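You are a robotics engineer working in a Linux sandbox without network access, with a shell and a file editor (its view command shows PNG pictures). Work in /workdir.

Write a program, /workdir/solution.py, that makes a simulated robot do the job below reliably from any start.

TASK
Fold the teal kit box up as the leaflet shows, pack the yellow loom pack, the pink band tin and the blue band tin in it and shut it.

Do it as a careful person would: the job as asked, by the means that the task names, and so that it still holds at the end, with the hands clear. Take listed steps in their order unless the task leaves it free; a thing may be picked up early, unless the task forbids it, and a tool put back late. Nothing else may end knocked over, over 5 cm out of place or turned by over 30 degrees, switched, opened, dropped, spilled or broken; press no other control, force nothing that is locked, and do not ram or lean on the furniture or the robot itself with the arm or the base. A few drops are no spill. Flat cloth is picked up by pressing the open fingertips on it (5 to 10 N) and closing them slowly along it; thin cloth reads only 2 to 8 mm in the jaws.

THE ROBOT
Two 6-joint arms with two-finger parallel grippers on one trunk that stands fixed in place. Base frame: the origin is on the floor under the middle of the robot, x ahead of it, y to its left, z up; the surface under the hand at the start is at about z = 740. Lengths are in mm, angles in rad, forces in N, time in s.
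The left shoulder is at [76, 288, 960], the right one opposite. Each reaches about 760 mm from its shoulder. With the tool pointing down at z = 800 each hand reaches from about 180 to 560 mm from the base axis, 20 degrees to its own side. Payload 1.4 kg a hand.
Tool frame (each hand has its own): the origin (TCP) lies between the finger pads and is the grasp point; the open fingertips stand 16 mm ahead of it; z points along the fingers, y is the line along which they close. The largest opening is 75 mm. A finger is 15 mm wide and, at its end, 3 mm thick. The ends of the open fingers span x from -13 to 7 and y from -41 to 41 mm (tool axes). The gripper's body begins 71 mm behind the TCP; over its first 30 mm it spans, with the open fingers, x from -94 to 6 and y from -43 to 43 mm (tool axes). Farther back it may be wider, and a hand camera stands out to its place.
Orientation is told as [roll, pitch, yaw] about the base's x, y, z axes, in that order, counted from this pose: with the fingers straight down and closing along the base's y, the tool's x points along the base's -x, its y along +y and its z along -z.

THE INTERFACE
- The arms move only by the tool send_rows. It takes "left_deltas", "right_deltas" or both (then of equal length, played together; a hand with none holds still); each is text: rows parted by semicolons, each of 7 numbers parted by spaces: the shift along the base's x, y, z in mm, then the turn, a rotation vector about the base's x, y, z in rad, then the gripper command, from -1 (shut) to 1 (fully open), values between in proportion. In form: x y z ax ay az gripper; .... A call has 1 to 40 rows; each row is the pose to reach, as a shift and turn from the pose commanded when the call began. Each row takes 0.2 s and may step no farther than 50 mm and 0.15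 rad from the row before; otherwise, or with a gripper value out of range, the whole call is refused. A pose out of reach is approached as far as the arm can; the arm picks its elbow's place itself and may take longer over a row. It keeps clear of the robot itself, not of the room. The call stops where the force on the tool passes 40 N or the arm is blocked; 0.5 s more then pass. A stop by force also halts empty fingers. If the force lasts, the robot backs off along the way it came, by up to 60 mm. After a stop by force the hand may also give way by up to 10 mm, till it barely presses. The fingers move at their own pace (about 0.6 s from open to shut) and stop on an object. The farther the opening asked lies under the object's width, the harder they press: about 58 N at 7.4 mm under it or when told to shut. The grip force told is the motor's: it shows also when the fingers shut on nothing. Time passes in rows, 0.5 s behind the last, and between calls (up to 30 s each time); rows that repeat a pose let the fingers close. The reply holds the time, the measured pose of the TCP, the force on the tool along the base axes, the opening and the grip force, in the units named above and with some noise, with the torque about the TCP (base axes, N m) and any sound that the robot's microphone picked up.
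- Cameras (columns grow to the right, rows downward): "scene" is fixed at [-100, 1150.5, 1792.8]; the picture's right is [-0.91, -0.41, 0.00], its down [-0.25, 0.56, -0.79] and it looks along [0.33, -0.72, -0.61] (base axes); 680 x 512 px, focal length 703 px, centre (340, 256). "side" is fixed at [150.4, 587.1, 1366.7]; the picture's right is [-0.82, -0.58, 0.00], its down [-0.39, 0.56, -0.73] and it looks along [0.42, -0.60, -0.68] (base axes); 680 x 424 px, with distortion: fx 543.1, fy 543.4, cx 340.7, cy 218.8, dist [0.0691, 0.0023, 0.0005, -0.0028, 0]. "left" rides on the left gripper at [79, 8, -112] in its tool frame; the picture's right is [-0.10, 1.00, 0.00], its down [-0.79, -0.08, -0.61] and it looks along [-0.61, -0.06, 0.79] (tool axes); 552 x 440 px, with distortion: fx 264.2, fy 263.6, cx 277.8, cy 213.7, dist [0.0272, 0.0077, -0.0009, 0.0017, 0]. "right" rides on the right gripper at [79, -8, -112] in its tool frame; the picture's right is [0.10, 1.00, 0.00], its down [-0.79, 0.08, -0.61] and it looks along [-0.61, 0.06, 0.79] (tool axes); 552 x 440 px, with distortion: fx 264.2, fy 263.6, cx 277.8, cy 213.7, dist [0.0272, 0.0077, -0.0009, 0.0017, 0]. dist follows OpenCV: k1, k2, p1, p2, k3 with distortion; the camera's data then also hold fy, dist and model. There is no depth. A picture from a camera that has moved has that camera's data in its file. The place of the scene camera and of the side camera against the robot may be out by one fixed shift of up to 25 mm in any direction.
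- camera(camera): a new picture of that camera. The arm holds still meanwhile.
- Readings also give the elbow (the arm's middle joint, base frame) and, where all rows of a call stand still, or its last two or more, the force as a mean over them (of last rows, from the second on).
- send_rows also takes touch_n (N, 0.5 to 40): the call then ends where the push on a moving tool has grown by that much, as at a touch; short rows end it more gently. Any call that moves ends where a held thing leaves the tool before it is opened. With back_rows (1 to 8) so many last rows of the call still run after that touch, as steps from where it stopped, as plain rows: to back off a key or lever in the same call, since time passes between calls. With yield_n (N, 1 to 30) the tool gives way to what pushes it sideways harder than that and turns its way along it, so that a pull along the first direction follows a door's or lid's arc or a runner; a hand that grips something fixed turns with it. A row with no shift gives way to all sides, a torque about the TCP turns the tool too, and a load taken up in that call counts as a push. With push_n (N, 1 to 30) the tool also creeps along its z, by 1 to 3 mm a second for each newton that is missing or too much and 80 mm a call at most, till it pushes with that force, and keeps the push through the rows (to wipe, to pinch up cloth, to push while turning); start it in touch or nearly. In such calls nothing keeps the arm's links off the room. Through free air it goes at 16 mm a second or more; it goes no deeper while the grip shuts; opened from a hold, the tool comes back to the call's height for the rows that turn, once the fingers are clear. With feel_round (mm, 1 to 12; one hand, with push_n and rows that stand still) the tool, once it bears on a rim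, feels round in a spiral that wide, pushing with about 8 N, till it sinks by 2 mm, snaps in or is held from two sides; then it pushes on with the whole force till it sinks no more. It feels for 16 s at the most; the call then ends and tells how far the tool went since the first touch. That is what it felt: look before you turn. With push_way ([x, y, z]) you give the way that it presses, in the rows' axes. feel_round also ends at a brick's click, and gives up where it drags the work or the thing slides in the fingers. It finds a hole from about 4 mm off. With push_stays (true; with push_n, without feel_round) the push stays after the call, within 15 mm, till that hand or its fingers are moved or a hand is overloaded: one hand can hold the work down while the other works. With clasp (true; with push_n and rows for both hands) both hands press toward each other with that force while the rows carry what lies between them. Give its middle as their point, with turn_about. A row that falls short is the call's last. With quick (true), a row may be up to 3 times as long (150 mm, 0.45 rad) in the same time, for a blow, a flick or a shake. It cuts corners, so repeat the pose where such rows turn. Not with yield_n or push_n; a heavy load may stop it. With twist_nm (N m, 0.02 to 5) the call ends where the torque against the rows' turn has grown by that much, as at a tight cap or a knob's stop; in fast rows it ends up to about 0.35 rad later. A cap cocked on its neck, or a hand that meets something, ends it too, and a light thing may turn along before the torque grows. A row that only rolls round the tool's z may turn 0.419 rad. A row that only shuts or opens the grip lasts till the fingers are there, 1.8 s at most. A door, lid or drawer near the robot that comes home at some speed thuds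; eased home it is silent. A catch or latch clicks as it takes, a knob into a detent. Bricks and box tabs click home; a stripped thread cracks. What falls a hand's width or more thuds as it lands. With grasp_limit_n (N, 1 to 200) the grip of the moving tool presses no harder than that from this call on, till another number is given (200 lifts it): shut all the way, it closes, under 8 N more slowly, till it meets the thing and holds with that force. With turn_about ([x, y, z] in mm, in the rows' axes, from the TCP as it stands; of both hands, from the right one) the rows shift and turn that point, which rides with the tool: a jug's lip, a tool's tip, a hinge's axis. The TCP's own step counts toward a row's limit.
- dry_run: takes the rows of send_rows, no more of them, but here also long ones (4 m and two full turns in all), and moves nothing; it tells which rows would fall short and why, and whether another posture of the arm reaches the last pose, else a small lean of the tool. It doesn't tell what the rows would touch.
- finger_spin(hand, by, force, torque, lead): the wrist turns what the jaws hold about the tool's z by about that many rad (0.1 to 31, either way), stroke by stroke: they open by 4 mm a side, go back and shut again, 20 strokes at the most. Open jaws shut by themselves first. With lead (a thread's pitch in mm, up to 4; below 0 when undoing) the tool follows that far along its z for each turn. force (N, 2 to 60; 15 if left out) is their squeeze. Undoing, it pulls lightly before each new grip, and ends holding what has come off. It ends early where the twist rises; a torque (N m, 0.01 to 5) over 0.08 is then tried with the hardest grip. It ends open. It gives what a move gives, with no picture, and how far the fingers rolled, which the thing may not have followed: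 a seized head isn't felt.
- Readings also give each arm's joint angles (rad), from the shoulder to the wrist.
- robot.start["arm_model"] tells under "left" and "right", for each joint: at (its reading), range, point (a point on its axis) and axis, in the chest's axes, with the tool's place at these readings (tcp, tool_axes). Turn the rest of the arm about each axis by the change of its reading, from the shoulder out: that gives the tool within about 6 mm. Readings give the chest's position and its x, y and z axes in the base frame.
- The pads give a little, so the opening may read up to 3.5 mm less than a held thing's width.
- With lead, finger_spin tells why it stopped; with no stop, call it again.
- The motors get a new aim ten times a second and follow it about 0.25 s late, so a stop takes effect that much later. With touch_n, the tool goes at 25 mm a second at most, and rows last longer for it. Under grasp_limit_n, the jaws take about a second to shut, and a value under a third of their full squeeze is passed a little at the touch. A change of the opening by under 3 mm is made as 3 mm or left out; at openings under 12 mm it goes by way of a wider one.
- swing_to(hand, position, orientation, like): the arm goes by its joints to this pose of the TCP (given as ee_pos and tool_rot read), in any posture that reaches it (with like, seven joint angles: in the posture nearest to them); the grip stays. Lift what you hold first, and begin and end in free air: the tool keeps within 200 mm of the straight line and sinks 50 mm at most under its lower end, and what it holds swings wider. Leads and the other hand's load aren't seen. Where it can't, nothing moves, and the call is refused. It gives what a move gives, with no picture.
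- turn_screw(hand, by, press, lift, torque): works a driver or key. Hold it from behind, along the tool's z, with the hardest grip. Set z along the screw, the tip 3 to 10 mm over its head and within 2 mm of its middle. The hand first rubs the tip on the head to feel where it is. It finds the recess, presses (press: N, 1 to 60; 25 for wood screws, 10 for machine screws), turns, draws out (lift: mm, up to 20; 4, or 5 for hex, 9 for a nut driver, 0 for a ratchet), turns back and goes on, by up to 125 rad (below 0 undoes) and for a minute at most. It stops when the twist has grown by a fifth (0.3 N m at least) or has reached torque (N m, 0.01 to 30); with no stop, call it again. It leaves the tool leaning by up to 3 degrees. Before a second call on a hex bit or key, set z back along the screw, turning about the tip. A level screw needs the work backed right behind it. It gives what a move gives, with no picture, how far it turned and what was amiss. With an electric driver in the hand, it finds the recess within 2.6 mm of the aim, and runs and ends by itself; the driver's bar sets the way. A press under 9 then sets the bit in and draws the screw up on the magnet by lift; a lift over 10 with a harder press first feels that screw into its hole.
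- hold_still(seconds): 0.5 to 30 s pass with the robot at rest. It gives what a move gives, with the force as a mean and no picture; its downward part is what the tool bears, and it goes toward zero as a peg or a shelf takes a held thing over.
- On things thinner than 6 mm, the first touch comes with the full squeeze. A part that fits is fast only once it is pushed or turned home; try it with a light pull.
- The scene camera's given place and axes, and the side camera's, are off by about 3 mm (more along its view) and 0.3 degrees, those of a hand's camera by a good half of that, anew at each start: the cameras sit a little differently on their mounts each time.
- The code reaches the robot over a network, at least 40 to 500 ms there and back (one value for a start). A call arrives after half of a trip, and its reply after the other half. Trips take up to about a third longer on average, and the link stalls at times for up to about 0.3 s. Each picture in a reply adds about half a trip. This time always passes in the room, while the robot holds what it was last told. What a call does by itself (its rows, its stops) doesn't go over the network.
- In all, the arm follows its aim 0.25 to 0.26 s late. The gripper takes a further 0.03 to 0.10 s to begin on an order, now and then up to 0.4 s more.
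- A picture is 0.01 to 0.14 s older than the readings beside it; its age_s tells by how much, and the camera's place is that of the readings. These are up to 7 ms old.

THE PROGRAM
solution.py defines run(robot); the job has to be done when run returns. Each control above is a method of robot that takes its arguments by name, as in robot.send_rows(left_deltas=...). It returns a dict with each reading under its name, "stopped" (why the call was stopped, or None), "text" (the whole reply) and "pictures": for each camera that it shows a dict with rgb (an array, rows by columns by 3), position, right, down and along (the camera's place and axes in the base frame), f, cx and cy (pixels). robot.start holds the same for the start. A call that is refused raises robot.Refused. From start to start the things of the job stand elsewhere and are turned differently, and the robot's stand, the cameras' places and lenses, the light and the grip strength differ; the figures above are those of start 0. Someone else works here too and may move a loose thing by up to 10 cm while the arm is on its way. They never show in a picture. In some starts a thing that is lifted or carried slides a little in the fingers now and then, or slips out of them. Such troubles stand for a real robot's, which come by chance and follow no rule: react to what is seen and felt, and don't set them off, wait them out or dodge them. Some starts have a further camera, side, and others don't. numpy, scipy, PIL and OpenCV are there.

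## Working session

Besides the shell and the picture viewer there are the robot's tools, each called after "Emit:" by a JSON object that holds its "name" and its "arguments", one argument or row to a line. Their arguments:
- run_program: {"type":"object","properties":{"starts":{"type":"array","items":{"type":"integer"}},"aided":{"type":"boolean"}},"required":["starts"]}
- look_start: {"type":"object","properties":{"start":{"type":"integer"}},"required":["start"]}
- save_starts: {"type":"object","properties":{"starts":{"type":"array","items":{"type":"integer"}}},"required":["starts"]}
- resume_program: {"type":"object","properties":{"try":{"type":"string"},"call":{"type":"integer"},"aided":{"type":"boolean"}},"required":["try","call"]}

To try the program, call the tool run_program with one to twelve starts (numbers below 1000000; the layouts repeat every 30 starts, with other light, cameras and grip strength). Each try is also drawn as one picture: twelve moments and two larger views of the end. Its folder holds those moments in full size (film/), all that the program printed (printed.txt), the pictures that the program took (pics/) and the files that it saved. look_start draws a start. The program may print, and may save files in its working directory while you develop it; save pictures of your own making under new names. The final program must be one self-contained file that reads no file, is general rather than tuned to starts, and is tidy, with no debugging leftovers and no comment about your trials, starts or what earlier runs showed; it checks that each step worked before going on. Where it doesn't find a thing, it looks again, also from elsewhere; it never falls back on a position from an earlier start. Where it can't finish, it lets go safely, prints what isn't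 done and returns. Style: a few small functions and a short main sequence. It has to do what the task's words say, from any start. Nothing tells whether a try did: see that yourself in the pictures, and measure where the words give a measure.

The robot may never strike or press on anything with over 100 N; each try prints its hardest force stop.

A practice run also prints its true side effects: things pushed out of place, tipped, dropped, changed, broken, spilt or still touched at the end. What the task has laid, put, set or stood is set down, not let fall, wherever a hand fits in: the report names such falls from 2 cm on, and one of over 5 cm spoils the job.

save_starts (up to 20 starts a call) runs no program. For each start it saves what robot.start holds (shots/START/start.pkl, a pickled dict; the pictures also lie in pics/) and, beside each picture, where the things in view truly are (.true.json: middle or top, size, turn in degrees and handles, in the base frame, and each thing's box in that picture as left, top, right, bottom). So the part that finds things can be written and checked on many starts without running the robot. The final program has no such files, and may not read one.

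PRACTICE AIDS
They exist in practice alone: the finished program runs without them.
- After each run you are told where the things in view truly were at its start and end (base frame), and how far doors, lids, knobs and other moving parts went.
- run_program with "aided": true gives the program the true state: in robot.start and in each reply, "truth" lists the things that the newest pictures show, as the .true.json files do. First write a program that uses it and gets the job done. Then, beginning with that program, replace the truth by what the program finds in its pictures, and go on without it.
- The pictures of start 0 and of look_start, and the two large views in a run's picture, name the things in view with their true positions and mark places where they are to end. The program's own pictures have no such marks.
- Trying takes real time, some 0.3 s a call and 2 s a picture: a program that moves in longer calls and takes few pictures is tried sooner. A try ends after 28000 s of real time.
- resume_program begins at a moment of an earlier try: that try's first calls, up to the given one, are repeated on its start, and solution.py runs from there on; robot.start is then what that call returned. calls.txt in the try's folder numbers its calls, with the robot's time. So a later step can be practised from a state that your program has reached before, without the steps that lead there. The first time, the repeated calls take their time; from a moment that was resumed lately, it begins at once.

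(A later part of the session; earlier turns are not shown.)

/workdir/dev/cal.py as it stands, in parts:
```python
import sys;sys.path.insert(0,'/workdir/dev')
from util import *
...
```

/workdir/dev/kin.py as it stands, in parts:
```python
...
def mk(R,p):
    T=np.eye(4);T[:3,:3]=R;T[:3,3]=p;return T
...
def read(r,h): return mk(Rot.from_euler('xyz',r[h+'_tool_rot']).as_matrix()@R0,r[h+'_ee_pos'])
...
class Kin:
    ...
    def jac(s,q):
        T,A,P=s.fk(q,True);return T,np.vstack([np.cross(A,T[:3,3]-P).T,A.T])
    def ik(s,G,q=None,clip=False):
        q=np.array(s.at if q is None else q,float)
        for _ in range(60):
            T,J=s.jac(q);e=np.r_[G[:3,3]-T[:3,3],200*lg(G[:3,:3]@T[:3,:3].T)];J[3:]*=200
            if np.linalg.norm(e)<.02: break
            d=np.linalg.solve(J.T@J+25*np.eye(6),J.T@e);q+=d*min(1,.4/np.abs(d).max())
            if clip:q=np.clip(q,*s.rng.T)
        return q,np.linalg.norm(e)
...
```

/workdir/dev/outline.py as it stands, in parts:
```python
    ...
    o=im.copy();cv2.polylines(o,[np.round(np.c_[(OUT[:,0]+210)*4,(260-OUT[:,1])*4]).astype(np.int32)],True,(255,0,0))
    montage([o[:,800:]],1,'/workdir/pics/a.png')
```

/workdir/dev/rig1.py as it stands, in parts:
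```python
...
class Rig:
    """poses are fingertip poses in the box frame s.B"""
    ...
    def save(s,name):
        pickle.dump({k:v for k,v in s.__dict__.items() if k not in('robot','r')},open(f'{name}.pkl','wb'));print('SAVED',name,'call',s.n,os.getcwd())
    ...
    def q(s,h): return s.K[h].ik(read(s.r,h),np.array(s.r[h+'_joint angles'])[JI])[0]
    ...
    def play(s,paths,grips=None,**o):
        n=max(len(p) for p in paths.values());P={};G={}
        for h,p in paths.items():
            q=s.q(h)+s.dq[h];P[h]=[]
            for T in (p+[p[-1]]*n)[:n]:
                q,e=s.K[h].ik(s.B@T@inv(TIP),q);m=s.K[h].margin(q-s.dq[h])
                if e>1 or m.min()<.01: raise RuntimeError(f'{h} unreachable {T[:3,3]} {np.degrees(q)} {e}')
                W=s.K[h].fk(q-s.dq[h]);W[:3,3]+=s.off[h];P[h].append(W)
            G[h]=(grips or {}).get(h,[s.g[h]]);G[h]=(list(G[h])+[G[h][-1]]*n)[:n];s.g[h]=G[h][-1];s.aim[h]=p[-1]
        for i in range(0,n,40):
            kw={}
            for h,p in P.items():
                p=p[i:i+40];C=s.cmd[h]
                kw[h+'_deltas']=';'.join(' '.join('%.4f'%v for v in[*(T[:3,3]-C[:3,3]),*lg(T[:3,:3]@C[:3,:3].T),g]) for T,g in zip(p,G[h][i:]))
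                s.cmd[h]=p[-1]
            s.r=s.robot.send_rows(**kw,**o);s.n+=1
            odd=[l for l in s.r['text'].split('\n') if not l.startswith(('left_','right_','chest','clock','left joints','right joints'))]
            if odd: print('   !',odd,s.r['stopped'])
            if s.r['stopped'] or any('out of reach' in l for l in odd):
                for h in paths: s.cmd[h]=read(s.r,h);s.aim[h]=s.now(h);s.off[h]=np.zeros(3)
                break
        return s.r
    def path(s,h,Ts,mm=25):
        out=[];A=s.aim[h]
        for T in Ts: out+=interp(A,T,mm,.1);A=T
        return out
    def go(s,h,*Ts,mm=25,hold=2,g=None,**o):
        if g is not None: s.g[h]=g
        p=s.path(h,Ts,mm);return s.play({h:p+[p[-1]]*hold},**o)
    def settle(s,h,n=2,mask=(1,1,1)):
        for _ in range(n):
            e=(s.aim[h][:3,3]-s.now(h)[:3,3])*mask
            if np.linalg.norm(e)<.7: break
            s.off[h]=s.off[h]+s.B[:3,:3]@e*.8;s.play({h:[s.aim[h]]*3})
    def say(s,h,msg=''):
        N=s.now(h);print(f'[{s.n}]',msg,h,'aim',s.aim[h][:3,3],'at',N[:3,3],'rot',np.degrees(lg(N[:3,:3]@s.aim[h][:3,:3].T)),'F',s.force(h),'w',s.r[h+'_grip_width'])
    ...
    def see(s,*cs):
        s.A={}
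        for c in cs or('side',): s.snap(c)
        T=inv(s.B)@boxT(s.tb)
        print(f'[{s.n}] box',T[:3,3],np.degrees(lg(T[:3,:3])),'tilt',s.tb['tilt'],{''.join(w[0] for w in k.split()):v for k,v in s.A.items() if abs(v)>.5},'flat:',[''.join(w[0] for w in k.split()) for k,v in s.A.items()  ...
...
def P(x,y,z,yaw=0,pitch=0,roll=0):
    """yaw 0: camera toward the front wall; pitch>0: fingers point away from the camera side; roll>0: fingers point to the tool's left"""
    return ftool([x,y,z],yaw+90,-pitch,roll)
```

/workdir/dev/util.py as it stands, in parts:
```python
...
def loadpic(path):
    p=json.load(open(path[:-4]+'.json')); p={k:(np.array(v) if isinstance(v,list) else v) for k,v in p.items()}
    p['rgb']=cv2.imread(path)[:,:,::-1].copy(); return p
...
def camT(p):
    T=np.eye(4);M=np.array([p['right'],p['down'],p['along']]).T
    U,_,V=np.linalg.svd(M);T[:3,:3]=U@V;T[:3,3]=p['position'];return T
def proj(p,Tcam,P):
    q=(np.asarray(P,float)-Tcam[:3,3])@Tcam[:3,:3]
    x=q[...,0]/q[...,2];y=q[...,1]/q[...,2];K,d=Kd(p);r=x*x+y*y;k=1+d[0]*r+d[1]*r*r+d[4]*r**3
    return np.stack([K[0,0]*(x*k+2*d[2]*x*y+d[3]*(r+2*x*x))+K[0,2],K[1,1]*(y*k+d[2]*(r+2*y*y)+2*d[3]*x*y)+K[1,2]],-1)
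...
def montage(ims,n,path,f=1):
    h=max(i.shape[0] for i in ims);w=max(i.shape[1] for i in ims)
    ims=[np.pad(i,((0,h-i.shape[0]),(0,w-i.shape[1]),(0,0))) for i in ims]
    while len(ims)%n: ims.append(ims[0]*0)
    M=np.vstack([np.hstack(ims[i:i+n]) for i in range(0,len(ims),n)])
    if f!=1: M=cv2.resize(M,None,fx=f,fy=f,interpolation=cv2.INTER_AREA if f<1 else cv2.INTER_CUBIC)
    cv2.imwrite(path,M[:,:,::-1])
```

Emit:
{"name": "run_program", "arguments": {
  "starts": [29],
  "aided": true
}}

```text
start 29: the program ran to its end; ended at 66 s after 48 calls; force stops 0; side effects: kit box is still touched; picture: runs/005_start29/film.png
truly, at the start (base frame, mm): teal kit box middle [345.0, 20.0, 741.0], turned -99.0 degrees; yellow loom pack middle [407.0, -291.0, 758.0], turned -46.0 degrees; teal kit box inside top [349.0, 19.0, 742.0], turned -99.0 degrees; pink band tin middle [300.0, -395.0, 757.0], turned -46.0 degrees; blue band tin middle [353.0, -343.0, 757.0], turned -46.0 degrees; party goods board middle [353.0, -343.0, 744.0], turned -46.0 degrees; teal kit box front wall middle [270.0, 32.0, 741.0], turned to 0.0 degrees (shut 90.0, open 0.0); teal kit box right front ear middle [255.0, -72.0, 741.0], turned to -0.0 degrees (shut 90.0, open 0.0); teal kit box right outer wall middle [327.0, -90.0, 741.0], turned to -0.0 degrees (shut 90.0, open 0.0); teal kit box right inner wall middle [319.0, -143.0, 741.0], turned to -0.0 degrees (shut 90.0, open 0.0); teal kit box right wall top middle [323.0, -117.0, 741.0], turned to -0.0 degrees (shut 90.0, open 0.0); teal kit box left front ear middle [288.0, 136.0, 741.0], turned to -0.0 degrees (shut 90.0, open 0.0); teal kit box back wall middle [420.0, 8.0, 741.0], turned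 to -0.0 degrees (shut 90.0, open 0.0); teal kit box left outer wall middle [362.0, 130.0, 741.0], turned to -0.0 degrees (shut 90.0, open 0.0); teal kit box right back ear middle [402.0, -96.0, 741.0], turned to 0.0 degrees (shut 90.0, open 0.0); teal kit box left wall top middle [366.0, 157.0, 741.0], turned to -0.0 degrees (shut 90.0, open 0.0)
truly, at the end (base frame, mm): teal kit box middle [345.0, 20.0, 741.0], turned -99.0 degrees; yellow loom pack middle [407.0, -291.0, 758.0], turned -46.0 degrees; teal kit box inside top [349.0, 19.0, 742.0], turned -99.0 degrees; pink band tin middle [300.0, -395.0, 757.0], turned -46.0 degrees; blue band tin middle [353.0, -343.0, 757.0], turned -46.0 degrees; teal kit box left outer wall middle [362.0, 130.0, 741.0], turned to 0.0 degrees (shut 90.0, open 0.0); teal kit box left wall top middle [367.0, 156.0, 741.0], turned to -0.0 degrees (shut 90.0, open 0.0); teal kit box left front ear middle [288.0, 136.0, 741.0], turned to 0.0 degrees (shut 90.0, open 0.0); teal kit box right front ear middle [255.0, -72.0, 741.0], turned to -0.0 degrees (shut 90.0, open 0.0); teal kit box left back ear middle [435.0, 112.0, 741.0], turned to 0.0 degrees (shut 90.0, open 0.0); teal kit box front wall middle [270.0, 32.0, 741.0], turned to 0.0 degrees (shut 90.0, open 0.0); teal kit box back wall middle [420.0, 8.0, 741.0], turned to 0.0 degrees (shut 90.0, open 0.0); teal kit box left inner wall middle [371.0, 183.0, 741.0], turned to -0.0 degrees (shut 90.0, open 0.0); teal kit box right outer wall middle [327.0, -90.0, 741.0], turned to -0.0 degrees (shut 90.0, open 0.0); teal kit box right wall top middle [323.0, -117.0, 741.0], turned to 0.0 degrees (shut 90.0, open 0.0); teal kit box right inner wall middle [319.0, -143.0,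 741.0], turned to 0.0 degrees (shut 90.0, open 0.0)
truly, parts that move: teal kit box front wall turns from 90 (shut) to 0 (open) degrees: 0 at the start, 0 to 0 on the way, 0 at the end; teal kit box right front ear turns from 90 (shut) to 0 (open) degrees: -0 at the start, -0 to -0 on the way, -0 at the end; teal kit box right outer wall turns from 90 (shut) to 0 (open) degrees: -0 at the start, -0 to -0 on the way, -0 at the end; teal kit box right inner wall turns from 90 (shut) to 0 (open) degrees: -0 at the start, -0 to -0 on the way, 0 at the end; teal kit box right wall top turns from 90 (shut) to 0 (open) degrees: -0 at the start, -0 to -0 on the way, 0 at the end; teal kit box left front ear turns from 90 (shut) to 0 (open) degrees: -0 at the start, -0 to -0 on the way, 0 at the end; teal kit box back wall turns from 90 (shut) to 0 (open) degrees: -0 at the start, -0 to -0 on the way, 0 at the end; teal kit box left outer wall turns from 90 (shut) to 0 (open) degrees: -0 at the start, -0 to -0 on the way, 0 at the end
 out of reach, approached as far as the arm can: row 1 (row 1: the arm would meet the other arm; short by 4.0 mm and 0.0 rad)'] None
[35]  right aim [  81.8 -102.5   69.3] at [  81.8 -102.5   69.3] rot [0. 0. 0.] F [ 0.  -0.2  1.1] w 0.0
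   ! ['right hand out of reach, approached as far as the arm can: row 2 (row 2: the arm would meet the other arm; short by 6.0 mm and 0.0 rad)'] None
[36]  right aim [  81.8 -102.5   69.3] at [  81.8 -102.5   69.3] rot [0. 0. 0.] F [ 1.1 -0.8  1.4] w 0.0
[38] box [0. 0. 1.] [0. 0. 0.] tilt 0 {} flat: ['low', 'lwt', 'lfe', 'rfe', 'lbe', 'fw', 'bw', 'liw', 'row', 'rwt', 'riw']
   ! ['right hand out of reach, approached as far as the arm can: row 2 (row 2: the arm would meet the other arm; short by 6.0 mm and 0.0 rad)'] None
[39]  right aim [  82.  -102.6   69.2] at [  82.  -102.6   69.2] rot [0. 0. 0.] F [ 0.5 -0.5  1.4] w 0.0
[40] box [0. 0. 1.] [0. 0. 0.] tilt 0 {} flat: ['low', 'lwt', 'lfe', 'rfe', 'lbe', 'fw', 'bw', 'liw', 'row', 'rwt', 'riw']
   ! ['right hand out of reach, approached as far as the arm can: row 2 (row 2: the arm would meet the other arm; short by 6.0 mm and 0.0 rad)'] None
[41]  right aim [  82.  -102.6   69.2] at [  82.  -102.6   69.2] rot [0. 0. 0.] F [ 0.6 -0.3  0.6] w 0.0
[42] box [0. 0. 1.] [0. 0. 0.] tilt 0 {} flat: ['low', 'lwt', 'lfe', 'rfe', 'lbe', 'fw', 'bw', 'liw', 'row', 'rwt', 'riw']
   ! ['right hand out of reach, approached as far as the arm can: row 1 (row 1: the arm would meet the other arm; short by 3.0 mm and 0.0 rad)'] None
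[43]  right aim [  82.  -102.6   69.2] at [  82.  -102.6   69.2] rot [0. 0. 0.] F [ 0.4 -0.1  1.6] w 0.0
[44] box [0. 0. 1.] [0. 0. 0.] tilt 0 {} flat: ['low', 'lwt', 'lfe', 'rfe', 'lbe', 'fw', 'bw', 'liw', 'row', 'rwt', 'riw']
   ! ['right hand out of reach, approached as far as the arm can: row 2 (row 2: the arm would meet the other arm; short by 5.0 mm and 0.0 rad)'] None
[45]  right aim [  82.  -102.6   69.1] at [  82.  -102.6   69.1] rot [0. 0. 0.] F [0.6 0.4 1.1] w 0.0
[46] box [0. 0. 1.] [0. 0. 0.] tilt 0 {} flat: ['low', 'lwt', 'lfe', 'rfe', 'lbe', 'fw', 'bw', 'liw', 'row', 'rwt', 'riw']
   ! ['right hand out of reach, approached as far as the arm can: row 1 (row 1: the arm would meet the other arm; short by 3.0 mm and 0.0 rad)'] None
[47]  right aim [  82.  -102.6   69.1] at [  82.  -102.6   69.1] rot [0. 0. 0.] F [1.4 0.9 0.3] w 0.0
[48] box [0. 0. 1.] [0. 0. 0.] tilt 0 {} flat: ['low', 'lwt', 'lfe', 'rfe', 'lbe', 'fw', 'bw', 'liw', 'row', 'rwt', 'riw']
```

```bash
cd /workdir; head -30 runs/005_start29/printed.txt | cut -c1-200; ls runs/005_start29 runs/005_start29/film
```

```text
right 236 [ 0.1  0.8 -1.6  1.3  2.3  1. ] 0.8
right 205 [ 0.1  1.1 -2.   1.7  2.3  0.9] 0.8
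right 217 [ 0.   0.9 -1.6  1.5  2.3  0.9] 1.7
left 241 [ 0.3 -0.9  0.9 -0.6  1.   0.9] 0.4
left 203 [ 0.2 -0.6  0.6 -0.5  1.   0.8] 0.9
left 242 [ 0.2 -0.7  0.9 -0.6  1.   0.8] 1.2
SAVED cal call 14 /workdir/runs/005_start29
[17]  left aim [-55.   0.  20.] at [-55.7  -1.2  18.6] rot [0.  0.4 0.3] F [-0.3 -2.2 -0.2] w 0.0
[18]  left aim [-55.   0.   6.] at [-55.2   0.6   7.6] rot [0.4 0.1 0.3] F [ 0.3 -1.2  1.4] w 0.0
[19]  left aim [-55.   0.   3.] at [-55.2   0.3   4.8] rot [0.4 0.1 0.3] F [-0.7 -1.4  2. ] w 0.0
[20]  left aim [-55.   0.   1.] at [-55.3   0.4   4.7] rot [0.4 0.1 0.3] F [ 0.  -1.2  3. ] w 0.0
[21]  left aim [-55.   0.  -1.] at [-55.2   0.3   4.5] rot [0.4 0.1 0.3] F [-0.3 -0.9  4.5] w 0.0
[22]  left aim [-55.   0.  -3.] at [-55.2   0.3   4.3] rot [0.4 0.1 0.3] F [ 0.3 -0.7  5.9] w 0.0
[23]  left aim [-55.   0.  -6.] at [-54.5  -0.3   4.3] rot [0.4 0.1 0.3] F [-0.9 -1.3  7.2] w 0.0
[24]  left aim [-55.   0.  -9.] at [-55.   -0.1   4.1] rot [0.4 0.1 0.3] F [-1.2 -3.   8.6] w 0.0
   ! ['right hand out of reach, approached as far as the arm can: row 7 (row 7: the arm would meet the other arm; short by 5.0 mm and 0.017 rad)'] None
[25]  right aim [  84.4 -102.6   75.1] at [  84.4 -102.6   75.1] rot [0. 0. 0.] F [ 3.1 -0.5  0.9] w 0.0
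   ! ['right hand out of reach, approached as far as the arm can: row 1 (row 1: the arm would meet the other arm; short by 4.0 mm and 0.0 rad)'] None
[26]  right aim [  84.6 -102.4   75. ] at [  84.6 -102.4   75. ] rot [0. 0. 0.] F [ 1.1 -0.7  0.7] w 0.0
   ! ['right hand out of reach, approached as far as the arm can: row 2 (row 2: the arm would meet the other arm; short by 3.0 mm and 0.0 rad)'] None
[27]  right aim [  81.7 -102.5   69.4] at [  81.7 -102.5   69.4] rot [0. 0. 0.] F [1.3 0.1 2.5] w 0.0
   ! ['right hand out of reach, approached as far as the arm can: row 1 (row 1: the arm would meet the other arm; short by 5.0 mm and 0.0 rad)'] None
[28]  right aim [  81.8 -102.4   69.4] at [  81.8 -102.4   69.4] rot [0. 0. 0.] F [ 0.9 -0.5  1. ] w 0.0
   ! ['right hand out of reach, approached as far as the arm can: row 1 (row 1: the arm would meet the other arm; short by 4.0 mm and 0.0 rad)'] None
[29]  right aim [  81.8 -102.4   69.5] at [  81.8 -102.4   69.5] rot [0. 0. 0.] F [ 1.1 -0.   1.6] w 0.0
[31] box [0. 0. 1.] [0. 0. 0.] tilt 0 {} flat: ['low', 'lwt', 'lfe', 'rfe', 'lbe', 'fw', 'bw', 'liw', 'row', 'rwt', 'riw']
SAVED a call 31 /workdir/runs/005_start29
   ! ['right hand out of reach, approached as far as the arm can: row 1 (row 1: the arm would meet the other arm; short by 3.0 mm and 0.0 rad)'] None
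[32]  right aim [  81.8 -102.5   69.3] at [  81.8 -102.5   69.3] rot [0. 0. 0.] F [ 0.6 -0.4 -0.3] w 0.0
   ! ['right hand out of reach, approached as far as the arm can: row 1 (row 1: the arm would meet the other arm; short by 3.0 mm and 0.0 rad)'] None
runs/005_start29:
a.pkl
cal.pkl
calls.txt
film
film.png
pics
printed.txt
solution.py

runs/005_start29/film:
00_0s.png
01_6s.png
02_13s.png
03_19s.png
04_26s.png
05_32s.png
06_39s.png
07_45s.png
08_50s.png
09_55s.png
10_61s.png
11_66s.png
```

View /workdir/runs/005_start29/film.png

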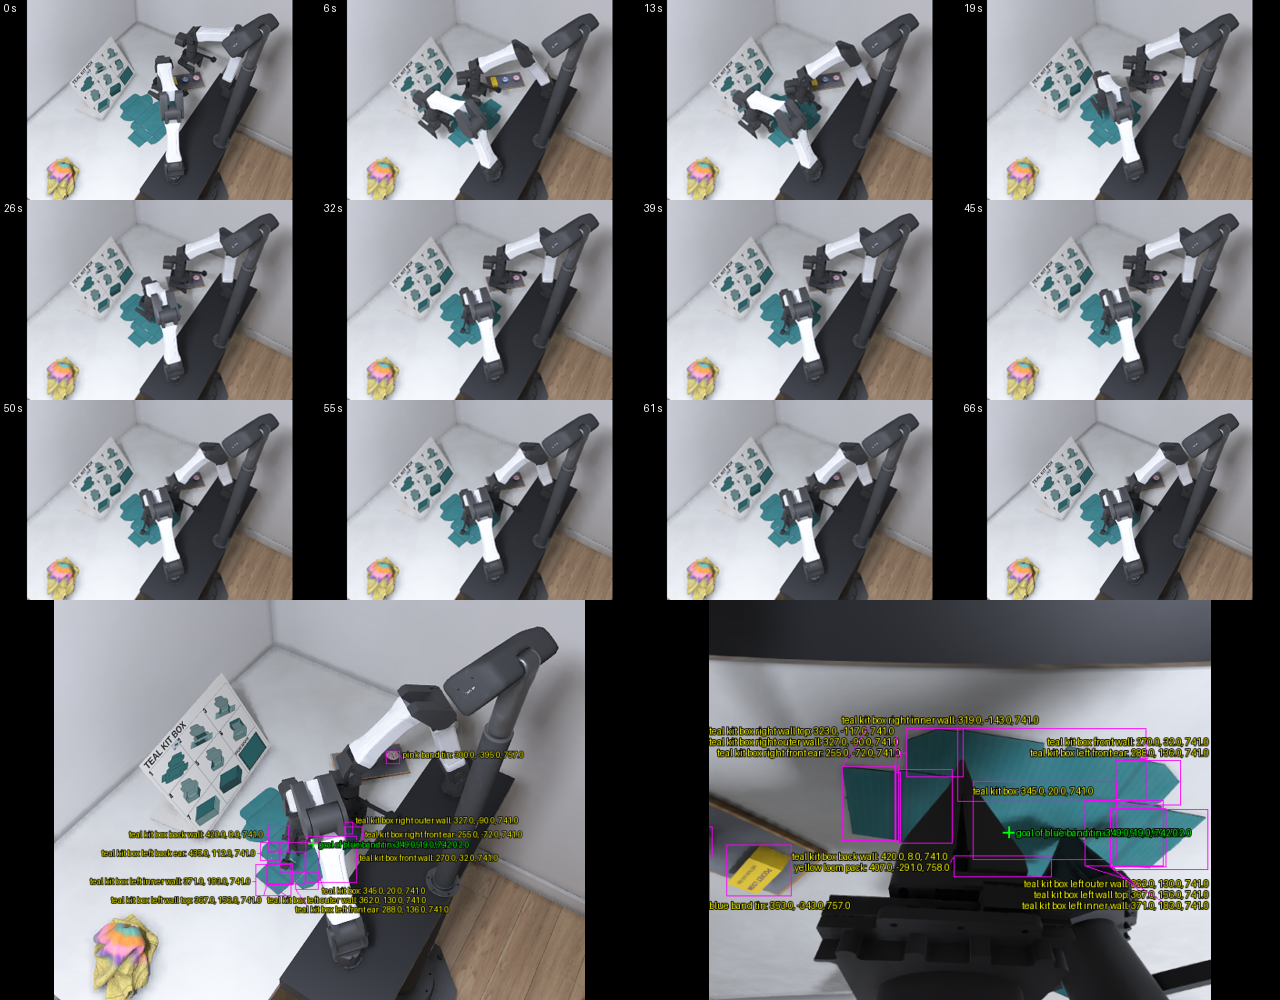

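```bash
cd /workdir; cat > solution.py <<'EOF'
import sys;sys.path.insert(0,'/workdir/dev')
from rig1 import *
def run(robot):
    g=Rig(robot,'/workdir/runs/005_start29/cal.pkl')
    g.go('left',P(-65,10,20,-75,38),g=-1);g.settle('left');g.say('left')
    for z in(8,4,0,-5,-10,-15):
        g.go('left',P(-65,10,z,-75,38),mm=5,hold=3);g.say('left')
    g.go('right',P(70,-115,60,0,0),P(70,-115,15,0,0),g=-1);g.settle('right');g.say('right')
    for z in(6,4,1,-1,-3):
        g.go('right',P(70,-115,z),mm=5,hold=3);g.say('right')
    g.see('right','side');g.save('a')
    for y in(-108,-104,-100,-96,-92):
        g.go('right',P(70,y,-3),mm=3,hold=3);g.say('right')
    g.see('right')
    for z in(0,3,6,10,15):
        g.go('right',P(70,-92+max(z,0)*.2,z),mm=3,hold=3);g.say('right');g.see('right')
EOF
cat > dev/show.py <<'EOF'
import sys;sys.path.insert(0,'/workdir/dev')
from util import *
import os
run=sorted(glob.glob('/workdir/runs/*'))[-1] if len(sys.argv)<2 or sys.argv[1]=='-' else glob.glob(f'/workdir/runs/{sys.argv[1]}*')[0]
pat=sys.argv[2] if len(sys.argv)>2 else ''
sl=sys.argv[3] if len(sys.argv)>3 else ':'
fs=[f for f in sorted(glob.glob(run+'/pics/*.png')) if any(p in os.path.basename(f) for p in pat.split(',')) and not os.path.basename(f).startswith('000')]
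fs=eval(f'fs[{sl}]');fs=fs if isinstance(fs,list) else [fs]
ims=[]
for f in fs:
    p=loadpic(f);im=p['rgb']
    if p['f']<300: im=im[::-1,::-1][100:].copy()
    else:
        c=proj(p,camT(p),np.array(eval(os.environ.get('C','[345,20,770]')),float));d=np.linalg.norm(p['position']-[345,20,770]);r=int(p['f']/d*float(os.environ.get('R',210)))
        im=cv2.resize(cv2.getRectSubPix(im,(2*r,int(2*r*340/552)),tuple(map(float,c))),(552,340),interpolation=cv2.INTER_CUBIC)
    cv2.putText(im,os.path.basename(f)[:-4],(3,14),0,.5,(255,255,0),1);ims.append(im)
n=int(sys.argv[4]) if len(sys.argv)>4 else 3
montage(ims,n,'/workdir/pics/a.png',float(sys.argv[5]) if len(sys.argv)>5 else .85);print(run,len(fs))
EOF
```

```text
(no output)
```

Emit:
{"name": "resume_program", "arguments": {
  "try": "005_start29",
  "call": 14,
  "aided": true
}}

```text
start 29: the program ran to its end; ended at 79 s after 34 calls; force stops 0; side effects: kit box is still touched; picture: runs/006_start29/film.png
truly, at the start (base frame, mm): teal kit box middle [345.0, 20.0, 741.0], turned -99.0 degrees; yellow loom pack middle [407.0, -291.0, 758.0], turned -46.0 degrees; teal kit box inside top [349.0, 19.0, 742.0], turned -99.0 degrees; pink band tin middle [300.0, -395.0, 757.0], turned -46.0 degrees; blue band tin middle [353.0, -343.0, 757.0], turned -46.0 degrees; party goods board middle [353.0, -343.0, 744.0], turned -46.0 degrees; teal kit box front wall middle [270.0, 32.0, 741.0], turned to 0.0 degrees (shut 90.0, open 0.0); teal kit box right front ear middle [255.0, -72.0, 741.0], turned to -0.0 degrees (shut 90.0, open 0.0); teal kit box right outer wall middle [327.0, -90.0, 741.0], turned to -0.0 degrees (shut 90.0, open 0.0); teal kit box right inner wall middle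 [319.0, -143.0, 741.0], turned to -0.0 degrees (shut 90.0, open 0.0); teal kit box right wall top middle [323.0, -117.0, 741.0], turned to -0.0 degrees (shut 90.0, open 0.0); teal kit box left front ear middle [288.0, 136.0, 741.0], turned to -0.0 degrees (shut 90.0, open 0.0); teal kit box back wall middle [420.0, 8.0, 741.0], turned to -0.0 degrees (shut 90.0, open 0.0); teal kit box left outer wall middle [362.0, 130.0, 741.0], turned to -0.0 degrees (shut 90.0, open 0.0); teal kit box right back ear middle [402.0, -96.0, 741.0], turned to 0.0 degrees (shut 90.0, open 0.0); teal kit box left wall top middle [366.0, 157.0, 741.0], turned to -0.0 degrees (shut 90.0, open 0.0)
truly, at the end (base frame, mm): teal kit box middle [352.0, 11.0, 741.0], turned -100.0 degrees; yellow loom pack middle [407.0, -291.0, 758.0], turned -46.0 degrees; teal kit box inside top [356.0, 11.0, 742.0], turned -100.0 degrees; pink band tin middle [300.0, -395.0, 757.0], turned -46.0 degrees; blue band tin middle [353.0, -343.0, 757.0], turned -46.0 degrees; teal kit box left outer wall middle [370.0, 121.0, 741.0], turned to 0.0 degrees (shut 90.0, open 0.0); teal kit box right front ear middle [261.0, -80.0, 741.0], turned to 0.0 degrees (shut 90.0, open 0.0); teal kit box left wall top middle [375.0, 148.0, 741.0], turned to -0.0 degrees (shut 90.0, open 0.0); teal kit box left back ear middle [443.0, 103.0, 741.0], turned to 0.0 degrees (shut 90.0, open 0.0); teal kit box front wall middle [277.0, 24.0, 741.0], turned to 0.1 degrees (shut 90.0, open 0.0); teal kit box left inner wall middle [379.0, 174.0, 741.0], turned to -0.0 degrees (shut 90.0, open 0.0); teal kit box left front ear middle [296.0, 128.0, 741.0], turned to 0.0 degrees (shut 90.0, open 0.0); teal kit box back wall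 middle [427.0, -1.0, 741.0], turned to 0.0 degrees (shut 90.0, open 0.0); teal kit box right outer wall middle [333.0, -98.0, 741.0], turned to 0.0 degrees (shut 90.0, open 0.0); teal kit box right wall top middle [329.0, -125.0, 741.0], turned to -0.0 degrees (shut 90.0, open 0.0); teal kit box left lid wing middle [518.0, 80.0, 741.0], turned to 0.0 degrees (shut 90.0, open 0.0)
truly, parts that move: teal kit box front wall turns from 90 (shut) to 0 (open) degrees: 0 at the start, 0 to 0.1 on the way, 0.1 at the end; teal kit box right front ear turns from 90 (shut) to 0 (open) degrees: -0 at the start, -0 to -0 on the way, 0 at the end; teal kit box right outer wall turns from 90 (shut) to 0 (open) degrees: -0 at the start, -0 to 0.1 on the way, 0 at the end; teal kit box right inner wall turns from 90 (shut) to 0 (open) degrees: -0 at the start, -0 to -0 on the way, -0 at the end; teal kit box right wall top turns from 90 (shut) to 0 (open) degrees: -0 at the start, -0 to -0 on the way, -0 at the end; teal kit box left front ear turns from 90 (shut) to 0 (open) degrees: -0 at the start, -0 to -0 on the way, 0 at the end; teal kit box back wall turns from 90 (shut) to 0 (open) degrees: -0 at the start, -0 to -0 on the way, 0 at the end; teal kit box left outer wall turns from 90 (shut) to 0 (open) degrees: -0 at the start, -0 to -0 on the way, 0 at the end
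-115.    6.] at [  69.2 -115.9    6.7] rot [-0.1  0.3  0.3] F [ 0.5 -0.   1.7] w 0.0
[27]  right aim [  70. -115.    4.] at [  68.8 -115.8    5.3] rot [0.1 0.4 0.3] F [0.5 0.1 1.7] w 0.0
[28]  right aim [  70. -115.    1.] at [  68.8 -115.7    2.4] rot [0.1 0.2 0.3] F [-0.   0.4  1.7] w 0.0
[29]  right aim [  70. -115.   -1.] at [  69.5 -116.3    0.3] rot [-0.   0.2  0.3] F [0.3 0.7 1.1] w 0.0
[30]  right aim [  70. -115.   -3.] at [  69.4 -116.3   -0.1] rot [0.1 0.3 0.3] F [ 2.3 -0.5  4.7] w 0.0
[32] box [7.  7.2 1. ] [ 0.  0. -1.] tilt 0 {} flat: ['low', 'rfe', 'lwt', 'lbe', 'fw', 'liw', 'lfe', 'bw', 'row', 'rwt', 'llw']
SAVED a call 32 /workdir/runs/006_start29
[33]  right aim [  70. -108.   -3.] at [  70.2 -113.2    0.1] rot [-0.5 -0.1  0.3] F [ 2.8 -2.4  3.1] w 0.0
[34]  right aim [  70. -104.   -3.] at [  70.6 -110.2    0. ] rot [-0.8 -0.   0.2] F [ 2.3 -2.4  3.6] w 0.0
[35]  right aim [  70. -100.   -3.] at [  70.8 -109.9   -0.1] rot [-1.1 -0.4  0.5] F [ 2.  -3.1  3.8] w 0.0
[36]  right aim [ 70. -96.  -3.] at [  71.3 -108.7   -0. ] rot [-1.6 -0.4  0.5] F [ 2.7 -3.8  3.9] w 0.0
[37]  right aim [ 70. -92.  -3.] at [  71.8 -106.7    0.1] rot [-2.  -0.4  0.3] F [ 1.7 -3.4  3.2] w 0.0
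[38] box [6.8 8.2 1. ] [ 0.  0. -1.] tilt 0 {} flat: ['low', 'rfe', 'lwt', 'lbe', 'fw', 'liw', 'lfe', 'bw', 'row', 'rwt', 'llw']
[39]  right aim [ 70. -92.   0.] at [  71.1 -102.     0.4] rot [-1.3 -0.3 -0.1] F [ 1.4 -1.9  0.8] w 0.0
[40] box [6.8 8.2 1. ] [ 0.  0. -1.] tilt 0 {} flat: ['low', 'rfe', 'lwt', 'lbe', 'fw', 'liw', 'lfe', 'bw', 'row', 'rwt', 'llw']
[41]  right aim [ 70.  -91.4   3. ] at [ 71.2 -98.8   1. ] rot [-1.2 -0.1 -0.1] F [-1.3  0.1 -1. ] w 0.0
[42] box [7.8 8.3 1. ] [ 0.  0. -1.] tilt 0 {} flat: ['low', 'rfe', 'lwt', 'lbe', 'fw', 'liw', 'lfe', 'bw', 'row', 'rwt', 'llw']
[43]  right aim [ 70.  -90.8   6. ] at [ 71.2 -98.5   1.3] rot [-1.2 -0.1 -0.1] F [-0.3 -0.6 -1.4] w 0.0
[44] box [7.8 8.3 1. ] [ 0.  0. -1.] tilt 0 {} flat: ['low', 'rfe', 'lwt', 'lbe', 'fw', 'liw', 'lfe', 'bw', 'row', 'rwt', 'llw']
[45]  right aim [ 70. -90.  10.] at [ 68.9 -96.1   4.8] rot [-0.9  0.3 -0.1] F [-0.9 -0.3 -1.3] w 0.0
[46] box [7.8 8.3 1. ] [ 0.  0. -1.] tilt 0 {} flat: ['low', 'rfe', 'lwt', 'lbe', 'fw', 'liw', 'lfe', 'bw', 'row', 'rwt', 'llw']
[47]  right aim [ 70. -89.  15.] at [ 68.1 -95.1   9.6] rot [-0.9  0.3 -0.1] F [-1.2  0.5 -2.2] w 0.0
[48] box [7.8 8.3 1. ] [ 0.  0. -1.] tilt 0 {} flat: ['low', 'rfe', 'lwt', 'lbe', 'fw', 'liw', 'lfe', 'bw', 'row', 'rwt', 'llw']
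```

```bash
cd /workdir; head -9 runs/006_start29/printed.txt | cut -c1-200; python3 dev/show.py - '' 0:3
```

```text
[17]  left aim [-65.  10.  20.] at [-65.8  10.8  19.8] rot [0.2 0.1 0.3] F [ 0.8 -0.5 -0.3] w 0.0
[18]  left aim [-65.  10.   8.] at [-65.6  11.9   9.3] rot [0.2 0.1 0.4] F [-0.5 -1.6  2.5] w 0.0
[19]  left aim [-65.  10.   4.] at [-65.4  12.9   6.3] rot [ 0.3 -0.   0.2] F [-0.5 -0.7  3.1] w 0.0
[20]  left aim [-65.  10.   0.] at [-64.7  14.1   6.1] rot [ 0.6 -0.3  0.2] F [-0.6 -1.9  5.1] w 0.0
[21]  left aim [-65.  10.  -5.] at [-62.5  15.5   5.7] rot [ 0.9 -0.8  0.3] F [-1.4 -2.1  6.7] w 0.0
[22]  left aim [-65.  10. -10.] at [-59.9  18.5   5.7] rot [ 1.6 -1.6  0.1] F [-1.9 -3.6 10.1] w 0.0
[23]  left aim [-65.  10. -15.] at [-57.8  21.    5.3] rot [ 1.9 -2.7  0.1] F [-3.  -5.1 13.2] w 0.0
[25]  right aim [  70. -115.   15.] at [  70.2 -115.1   14.9] rot [-0.   0.2  0.2] F [-0.4  1.6  0.5] w 0.0
[26]  right aim [  70. -115.    6.] at [  69.2 -115.9    6.7] rot [-0.1  0.3  0.3] F [ 0.5 -0.   1.7] w 0.0
/workdir/runs/006_start29 3
```

View /workdir/pics/a.png

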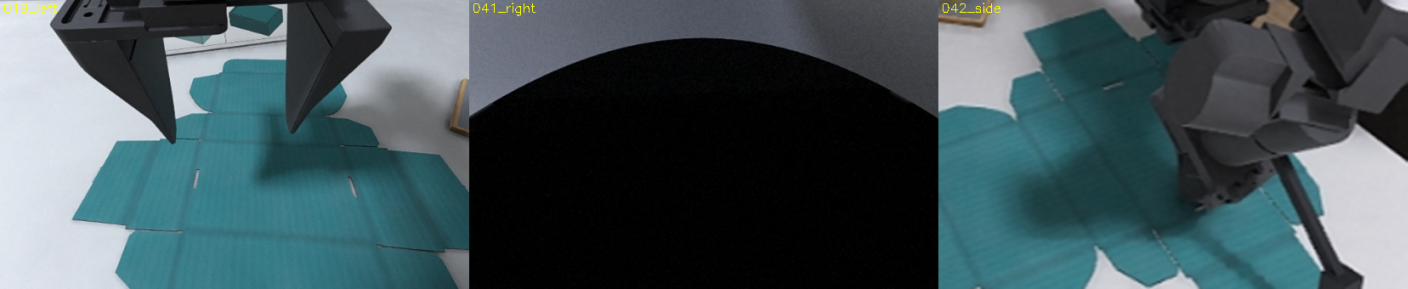

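```bash
cd /workdir; python3 - <<'EOF'
s=open('dev/rig1.py').read()
s=s.replace("            odd=[l for l","            for h in paths: LOG.append(dict(h=h,n=s.n,qc=s.K[h].ik(s.cmd[h],s.q(h))[0],q=s.q(h),F=s.r.get(h+'_mean force',s.r[h+'_wrist_force']),F1=s.r[h+'_wrist_force'],M=s.r[h+'_ft_torque'],stop=s.r['stopped']))\n            odd=[l for l")
s=s.replace("TIP=mk(","LOG=[]\nTIP=mk(")
open('dev/rig1.py','w').write(s)
EOF
cat > solution.py <<'EOF'
import sys;sys.path.insert(0,'/workdir/dev')
from rig1 import *
import rig1,time
def run(robot):
    g=Rig(robot,'/workdir/runs/005_start29/cal.pkl')
    g.go('left',P(-200,0,150))
    for yaw,pitch,roll in((30,0,0),(60,30,0),(0,0,30)):
        p=lambda x,y,z:P(170+x,130+y,z,yaw,pitch,roll)
        g.go('right',p(0,0,60),p(0,0,10),g=-1)
        for d in((0,0,0),(0,0,-10),(0,0,-25),(10,0,-25),(-10,0,-25),(0,10,-25),(0,-10,-25),(0,0,-25),(0,0,10)): g.go('right',p(*d),mm=10,hold=4)
    g.go('right',P(170,0,100,30))
    pickle.dump((rig1.LOG,g.K),open('log.pkl','wb'))
    t=time.time();r=robot.dry_run(right_deltas='0 300 0 0 0 0 1;0 400 0 0 0 0 1');print(r,time.time()-t)
    t=time.time();r=robot.dry_run(right_deltas='-300 0 0 0 0 0 1');print(r['text'],time.time()-t)
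    t=time.time();r=robot.dry_run(right_deltas='0 200 0 0 0 0 1',left_deltas='0 -200 0 0 0 0 1');print(r['text'],time.time()-t)
    print(g.r['text'])
EOF
```

```text
(no output)
```

Emit:
{"name": "resume_program", "arguments": {
  "try": "005_start29",
  "call": 14
}}

```text
start 29: the program ran to its end; ended at 100 s after 35 calls; force stops 0; side effects: none; picture: runs/007_start29/film.png
truly, at the start (base frame, mm): teal kit box middle [345.0, 20.0, 741.0], turned -99.0 degrees; yellow loom pack middle [407.0, -291.0, 758.0], turned -46.0 degrees; teal kit box inside top [349.0, 19.0, 742.0], turned -99.0 degrees; pink band tin middle [300.0, -395.0, 757.0], turned -46.0 degrees; blue band tin middle [353.0, -343.0, 757.0], turned -46.0 degrees; party goods board middle [353.0, -343.0, 744.0], turned -46.0 degrees; teal kit box front wall middle [270.0, 32.0, 741.0], turned to 0.0 degrees (shut 90.0, open 0.0); teal kit box right front ear middle [255.0, -72.0, 741.0], turned to -0.0 degrees (shut 90.0, open 0.0); teal kit box right outer wall middle [327.0, -90.0, 741.0], turned to -0.0 degrees (shut 90.0, open 0.0); teal kit box right inner wall middle [319.0, -143.0, 741.0], turned to -0.0 degrees (shut 90.0, open 0.0); teal kit box right wall top middle [323.0, -117.0, 741.0], turned to -0.0 degrees (shut 90.0, open 0.0); teal kit box left front ear middle [288.0, 136.0, 741.0], turned to -0.0 degrees (shut 90.0, open 0.0); teal kit box back wall middle [420.0, 8.0, 741.0], turned to -0.0 degrees (shut 90.0, open 0.0); teal kit box left outer wall middle [362.0, 130.0, 741.0], turned to -0.0 degrees (shut 90.0, open 0.0); teal kit box right back ear middle [402.0, -96.0, 741.0], turned to 0.0 degrees (shut 90.0, open 0.0); teal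 kit box left wall top middle [366.0, 157.0, 741.0], turned to -0.0 degrees (shut 90.0, open 0.0)
truly, at the end (base frame, mm): teal kit box middle [345.0, 20.0, 741.0], turned -99.0 degrees; yellow loom pack middle [407.0, -291.0, 758.0], turned -46.0 degrees; teal kit box inside top [349.0, 19.0, 742.0], turned -99.0 degrees; pink band tin middle [300.0, -395.0, 757.0], turned -46.0 degrees; blue band tin middle [353.0, -343.0, 757.0], turned -46.0 degrees; teal kit box right inner wall middle [319.0, -143.0, 741.0], turned to -0.0 degrees (shut 90.0, open 0.0); teal kit box right wall top middle [323.0, -117.0, 741.0], turned to -0.0 degrees (shut 90.0, open 0.0); teal kit box right outer wall middle [327.0, -90.0, 741.0], turned to -0.0 degrees (shut 90.0, open 0.0); teal kit box right front ear middle [255.0, -72.0, 741.0], turned to -0.0 degrees (shut 90.0, open 0.0); teal kit box right back ear middle [402.0, -96.0, 741.0], turned to 0.0 degrees (shut 90.0, open 0.0); teal kit box left inner wall middle [371.0, 183.0, 741.0], turned to -0.0 degrees (shut 90.0, open 0.0); teal kit box left wall top middle [366.0, 157.0, 741.0], turned to -0.0 degrees (shut 90.0, open 0.0); teal kit box left outer wall middle [362.0, 130.0, 741.0], turned to -0.0 degrees (shut 90.0, open 0.0); teal kit box left back ear middle [435.0, 112.0, 741.0], turned to 0.0 degrees (shut 90.0, open 0.0); teal kit box right lid wing middle [480.0, -99.0, 741.0], turned to 0.0 degrees (shut 90.0, open 0.0); teal kit box left front ear middle [288.0, 136.0, 741.0], turned to -0.0 degrees (shut 90.0, open 0.0)
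truly, parts that move: teal kit box front wall turns from 90 (shut) to 0 (open) degrees: 0 at the start, 0 to 0 on the way, 0 at the end; teal kit box right front ear turns from 90 (shut) to 0 (open) degrees: -0 at the start, -0 to -0 on the way, -0 at the end; teal kit box right outer wall turns from 90 (shut) to 0 (open) degrees: -0 at the start, -0 to -0 on the way, -0 at the end; teal kit box right inner wall turns from 90 (shut) to 0 (open) degrees: -0 at the start, -0 to -0 on the way, -0 at the end; teal kit box right wall top turns from 90 (shut) to 0 (open) degrees: -0 at the start, -0 to -0 on the way, -0 at the end; teal kit box left front ear turns from 90 (shut) to 0 (open) degrees: -0 at the start, -0 to -0 on the way, -0 at the end; teal kit box back wall turns from 90 (shut) to 0 (open) degrees: -0 at the start, -0 to -0 on the way, -0 at the end; teal kit box left outer wall turns from 90 (shut) to 0 (open) degrees: -0 at the start, -0 to -0 on the way, -0 at the end
{'stopped': None, 'text': 'right hand would fall short: row 1, 2 (row 1: the arm would meet the other arm; short by 70.0 mm and 0.0 rad; no clear posture reaches the last pose from here)', 'right hand would fall short': 'row 1, 2 (row 1: the arm would meet the other arm; short by 70.0 mm and 0.0 rad; no clear posture reaches the last pose from here)', 'pictures': {}} 0.2962789535522461
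right hand would fall short: row 1 (row 1: the arm would meet the robot's body; short by 160.0 mm and 0.0 rad; no clear posture reaches the last pose from here) 0.29857873916625977
left hand would fall short: row 1 (row 1: the arm would meet the other arm; short by 80.0 mm and 0.0 rad; another posture of the arm reaches the last pose)
right hand would fall short: row 1 (row 1: the arm would meet the other arm; short by 86.0 mm and 0.0 rad; another posture of the arm reaches the last pose) 0.28029942512512207
clock: 99.3
left_ee_pos: [379.6, 216.3, 906.7]
left_tool_rot: [-0.01, 0.0, -0.161]
left_wrist_force: [-1.1, 0.4, 0.4]
left_mean force: [-0.24, 0.25, -0.21]
left_ft_torque: [0.01, -0.02, 0.04]
left_grip_width: 75.0
left_finger_force: 0.1
left_joint angles: [0.241, 0.419, 0.0, 1.607, 1.112, 1.56, 0.079]
left_elbow: [183.9, 270.0, 1201.0]
right_ee_pos: [315.6, -142.5, 853.6]
right_tool_rot: [0.045, -0.005, 0.377]
right_wrist_force: [1.5, 0.1, 0.0]
right_mean force: [2.7, 0.76, -1.96]
right_ft_torque: [0.08, -0.01, 0.0]
right_grip_width: 0.0
right_finger_force: 42.9
right_joint angles: [0.508, 0.368, 0.0, 1.904, 0.859, 1.527, 0.133]
right_elbow: [160.1, -244.0, 1206.0]
right joints allow a turn about the tool's z of: [1.92, -2.269]
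chest position: [0.1, -0.2, 960.0]
chest axes: [[1.0, 0.0, 0.0], [0.0, 1.0, 0.0], [0.0, 0.0, 1.0]]
```

```bash
cd /workdir; python3 - <<'EOF'
import sys;sys.path.insert(0,'dev')
from kin import *
import pickle
np.set_printoptions(precision=2,suppress=True,linewidth=200)
L,K=pickle.load(open('runs/007_start29/log.pkl','rb'))
E=[];Tq=[]
for d in L:
    if d['h']!='right': continue
    T,J=K['right'].jac(d['q']);J[:3]/=1000
    tau=J.T@np.r_[d['F'],d['M']];e=d['q']-d['qc'];E.append(e);Tq.append(tau)
    print(np.array(d['F']),np.array(d['M']),'tau',tau,'e',np.degrees(e))
E=np.array(E);Tq=np.array(Tq)
for j in range(6):
    c=np.polyfit(E[:,j],Tq[:,j],1);print(j,c,np.std(Tq[:,j]-np.polyval(c,E[:,j])))
EOF
```

```text
[-2.82 -0.33  1.92] [-0.04  0.03 -0.04] tau [ 0.22 -0.18  0.67  0.79 -0.08  0.08] e [ 0.04  0.36 -1.77  1.5   0.11  0.27]
[-0.65  0.04  1.13] [-0.01  0.   -0.03] tau [ 0.08 -0.32  0.01  0.19 -0.04  0.04] e [ 0.06  0.03 -1.43  1.31  0.16  0.29]
[2.46 0.75 3.25] [-0.06  0.01  0.  ] tau [-0.05 -1.77 -1.49 -0.46  0.06 -0.  ] e [ 0.08 -0.55 -1.25  1.71  0.16  0.3 ]
[1.7  0.64 9.27] [-0.08  0.09  0.02] tau [ 0.03 -3.89 -2.22  0.05 -0.   -0.  ] e [ 0.04 -2.26 -1.53  3.71  0.16  0.27]
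[1.87 2.86 8.89] [-0.14  0.01  0.02] tau [ 0.87 -3.97 -2.55 -0.27 -0.28  0.08] e [ 0.63 -2.36 -1.62  2.92 -0.76  0.97]
[-5.58 -4.04  9.38] [ 0.11 -0.11  0.03] tau [-0.75 -2.45  0.58  1.84  0.22 -0.09] e [-0.64 -2.99  0.02  3.09  0.34 -0.41]
[-5.72  0.11  9.05] [-0.11 -0.11 -0.01] tau [ 0.82 -2.51  0.26  1.63 -0.22  0.12] e [ 0.46 -2.68 -0.31  4.19 -0.01  0.46]
[4.18 0.23 8.82] [-0.01  0.13  0.06] tau [-0.43 -4.14 -3.   -0.57  0.12 -0.1 ] e [-0.34 -2.55 -1.49  1.96  0.06 -0.51]
[-4.11 -1.02  9.09] [-0.03  0.04 -0.01] tau [ 0.16 -2.64 -0.05  1.41 -0.09  0.05] e [ 0.04 -2.78 -0.64  2.83  0.01  0.1 ]
[ 0.58  0.48 -2.2 ] [ 0.02  0.02 -0.03] tau [ 0.07  0.72  0.15 -0.25 -0.06  0.04] e [ 0.01  0.56  0.35 -0.41  0.07  0.01]
[-1.85  0.11  2.66] [-0.04  0.03 -0.03] tau [ 0.25 -0.63  0.14  0.26 -0.15  0.09] e [-0.01 -0.21 -0.24  0.57  0.47 -0.  ]
[-0.64  0.26  2.  ] [-0.03  0.07 -0.02] tau [ 0.16 -0.57 -0.16  0.06 -0.11  0.07] e [-0.02 -0.4  -0.13  0.34  0.2  -0.01]
[-2.78 -1.14  8.72] [-0.18  0.05 -0.02] tau [-0.09 -2.61 -0.69  0.16 -0.07  0.05] e [ 0.05 -1.87 -0.25  1.86  0.2   0.17]
[-8.41 -3.45 19.41] [-0.26  0.08  0.04] tau [-0.16 -5.39 -0.58  0.84 -0.34  0.14] e [-0.15 -4.3  -0.4   4.51 -0.53  0.12]
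[-5.05 -1.19 16.6 ] [-0.18  0.23 -0.07] tau [ 0.13 -4.97 -1.4   0.26 -0.54  0.28] e [ 0.07 -3.75 -0.95  3.78 -1.84  1.31]
[-11.2   -7.89  21.4 ] [-0.04  0.07  0.05] tau [-1.45 -5.45  0.51  1.58 -0.03  0.17] e [-1.14 -4.5  -0.36  5.5  -0.16  0.72]
[-10.68  -3.45  19.68] [-0.18  0.11 -0.08] tau [ 0.01 -5.05  0.33  1.51 -0.54  0.39] e [-0.11 -4.52 -0.26  6.25 -1.15  1.76]
[-3.29 -5.34 17.5 ] [-0.03  0.17  0.04] tau [-1.55 -5.54 -2.04 -0.16  0.07  0.01] e [-0.84 -3.79 -0.92  2.85 -0.86  0.71]
[-10.2   -4.41  19.73] [-0.14  0.    0.03] tau [-0.3  -5.22  0.07  1.12 -0.4   0.18] e [-0.25 -4.37  0.04  3.6  -0.63  1.23]
[-0.29 -0.17 -2.23] [ 0.08 -0.01 -0.04] tau [-0.07  0.87  0.63  0.2   0.03  0.06] e [-0.1   0.59  0.36 -0.29 -0.63  0.57]
[0.15 0.46 1.99] [-0.05  0.02  0.01] tau [ 0.17 -0.75 -0.41  0.   -0.2   0.06] e [-0.03 -0.56  0.38 -0.06  0.1  -0.01]
[-2.22  0.43  1.78] [-0.02  0.02  0.  ] tau [ 0.45 -0.2   0.53  0.51 -0.26  0.06] e [-0.09 -0.45  0.36  0.11  0.15  0.04]
[-3.81 -0.22  4.61] [-0.18 -0.06  0.03] tau [ 0.43 -0.98  0.6   0.82 -0.33  0.01] e [-0.11 -1.3   0.24  1.13 -0.04 -0.02]
[-6.46 -3.14 11.12] [-0.13 -0.12  0.07] tau [-0.3  -2.85  0.51  1.45 -0.72 -0.01] e [-0.69 -2.58 -0.17  3.51 -2.09  0.06]
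[-0.33 -0.39  8.29] [-0.1   0.11 -0.04] tau [-0.15 -2.87 -1.17  0.31 -0.69  0.28] e [ 0.16 -2.23 -0.63  2.87 -2.44  0.79]
[-6.76 -7.5  11.69] [ 0.03 -0.17 -0.03] tau [-2.01 -3.    0.58  1.52 -0.36 -0.09] e [-1.86 -2.68  0.09  4.18 -2.08 -0.12]
[-6.75 -2.52 10.73] [-0.14 -0.04 -0.02] tau [-0.12 -2.59  0.75  1.65 -0.74  0.12] e [-0.55 -2.43  0.06  5.24 -2.45  0.66]
[ 2.79 -5.15  8.26] [0.03 0.02 0.08] tau [-2.24 -3.53 -2.36 -0.43 -0.13 -0.01] e [-1.16 -2.12 -1.03  2.26 -2.55  0.14]
[-5.08 -3.52 10.09] [-0.06 -0.09 -0.03] tau [-0.72 -2.73  0.2   1.16 -0.61  0.07] e [-0.88 -2.49 -0.08  3.27 -2.49  0.52]
[ 1.56 -0.83 -1.78] [ 0.11  0.   -0.01] tau [-0.53  0.37 -0.25 -0.34  0.22 -0.05] e [-0.44  0.46 -0.09 -0.24 -1.12  0.4 ]
[ 2.7   0.76 -1.96] [ 0.08 -0.01  0.  ] tau [-0.23  0.21 -0.65 -0.78  0.07 -0.02] e [-0.1   0.68 -0.65  0.14 -0.26  0.13]
0 [73.81  0.09] 0.2923042427085047
1 [66.15 -0.25] 0.5885922073087854
2 [64.73  0.12] 0.7945409987258798
3 [16.1  -0.16] 0.578778594104558
4 [10.63 -0.08] 0.19641151339662316
5 [10.27  0.  ] 0.06250594452059885
```

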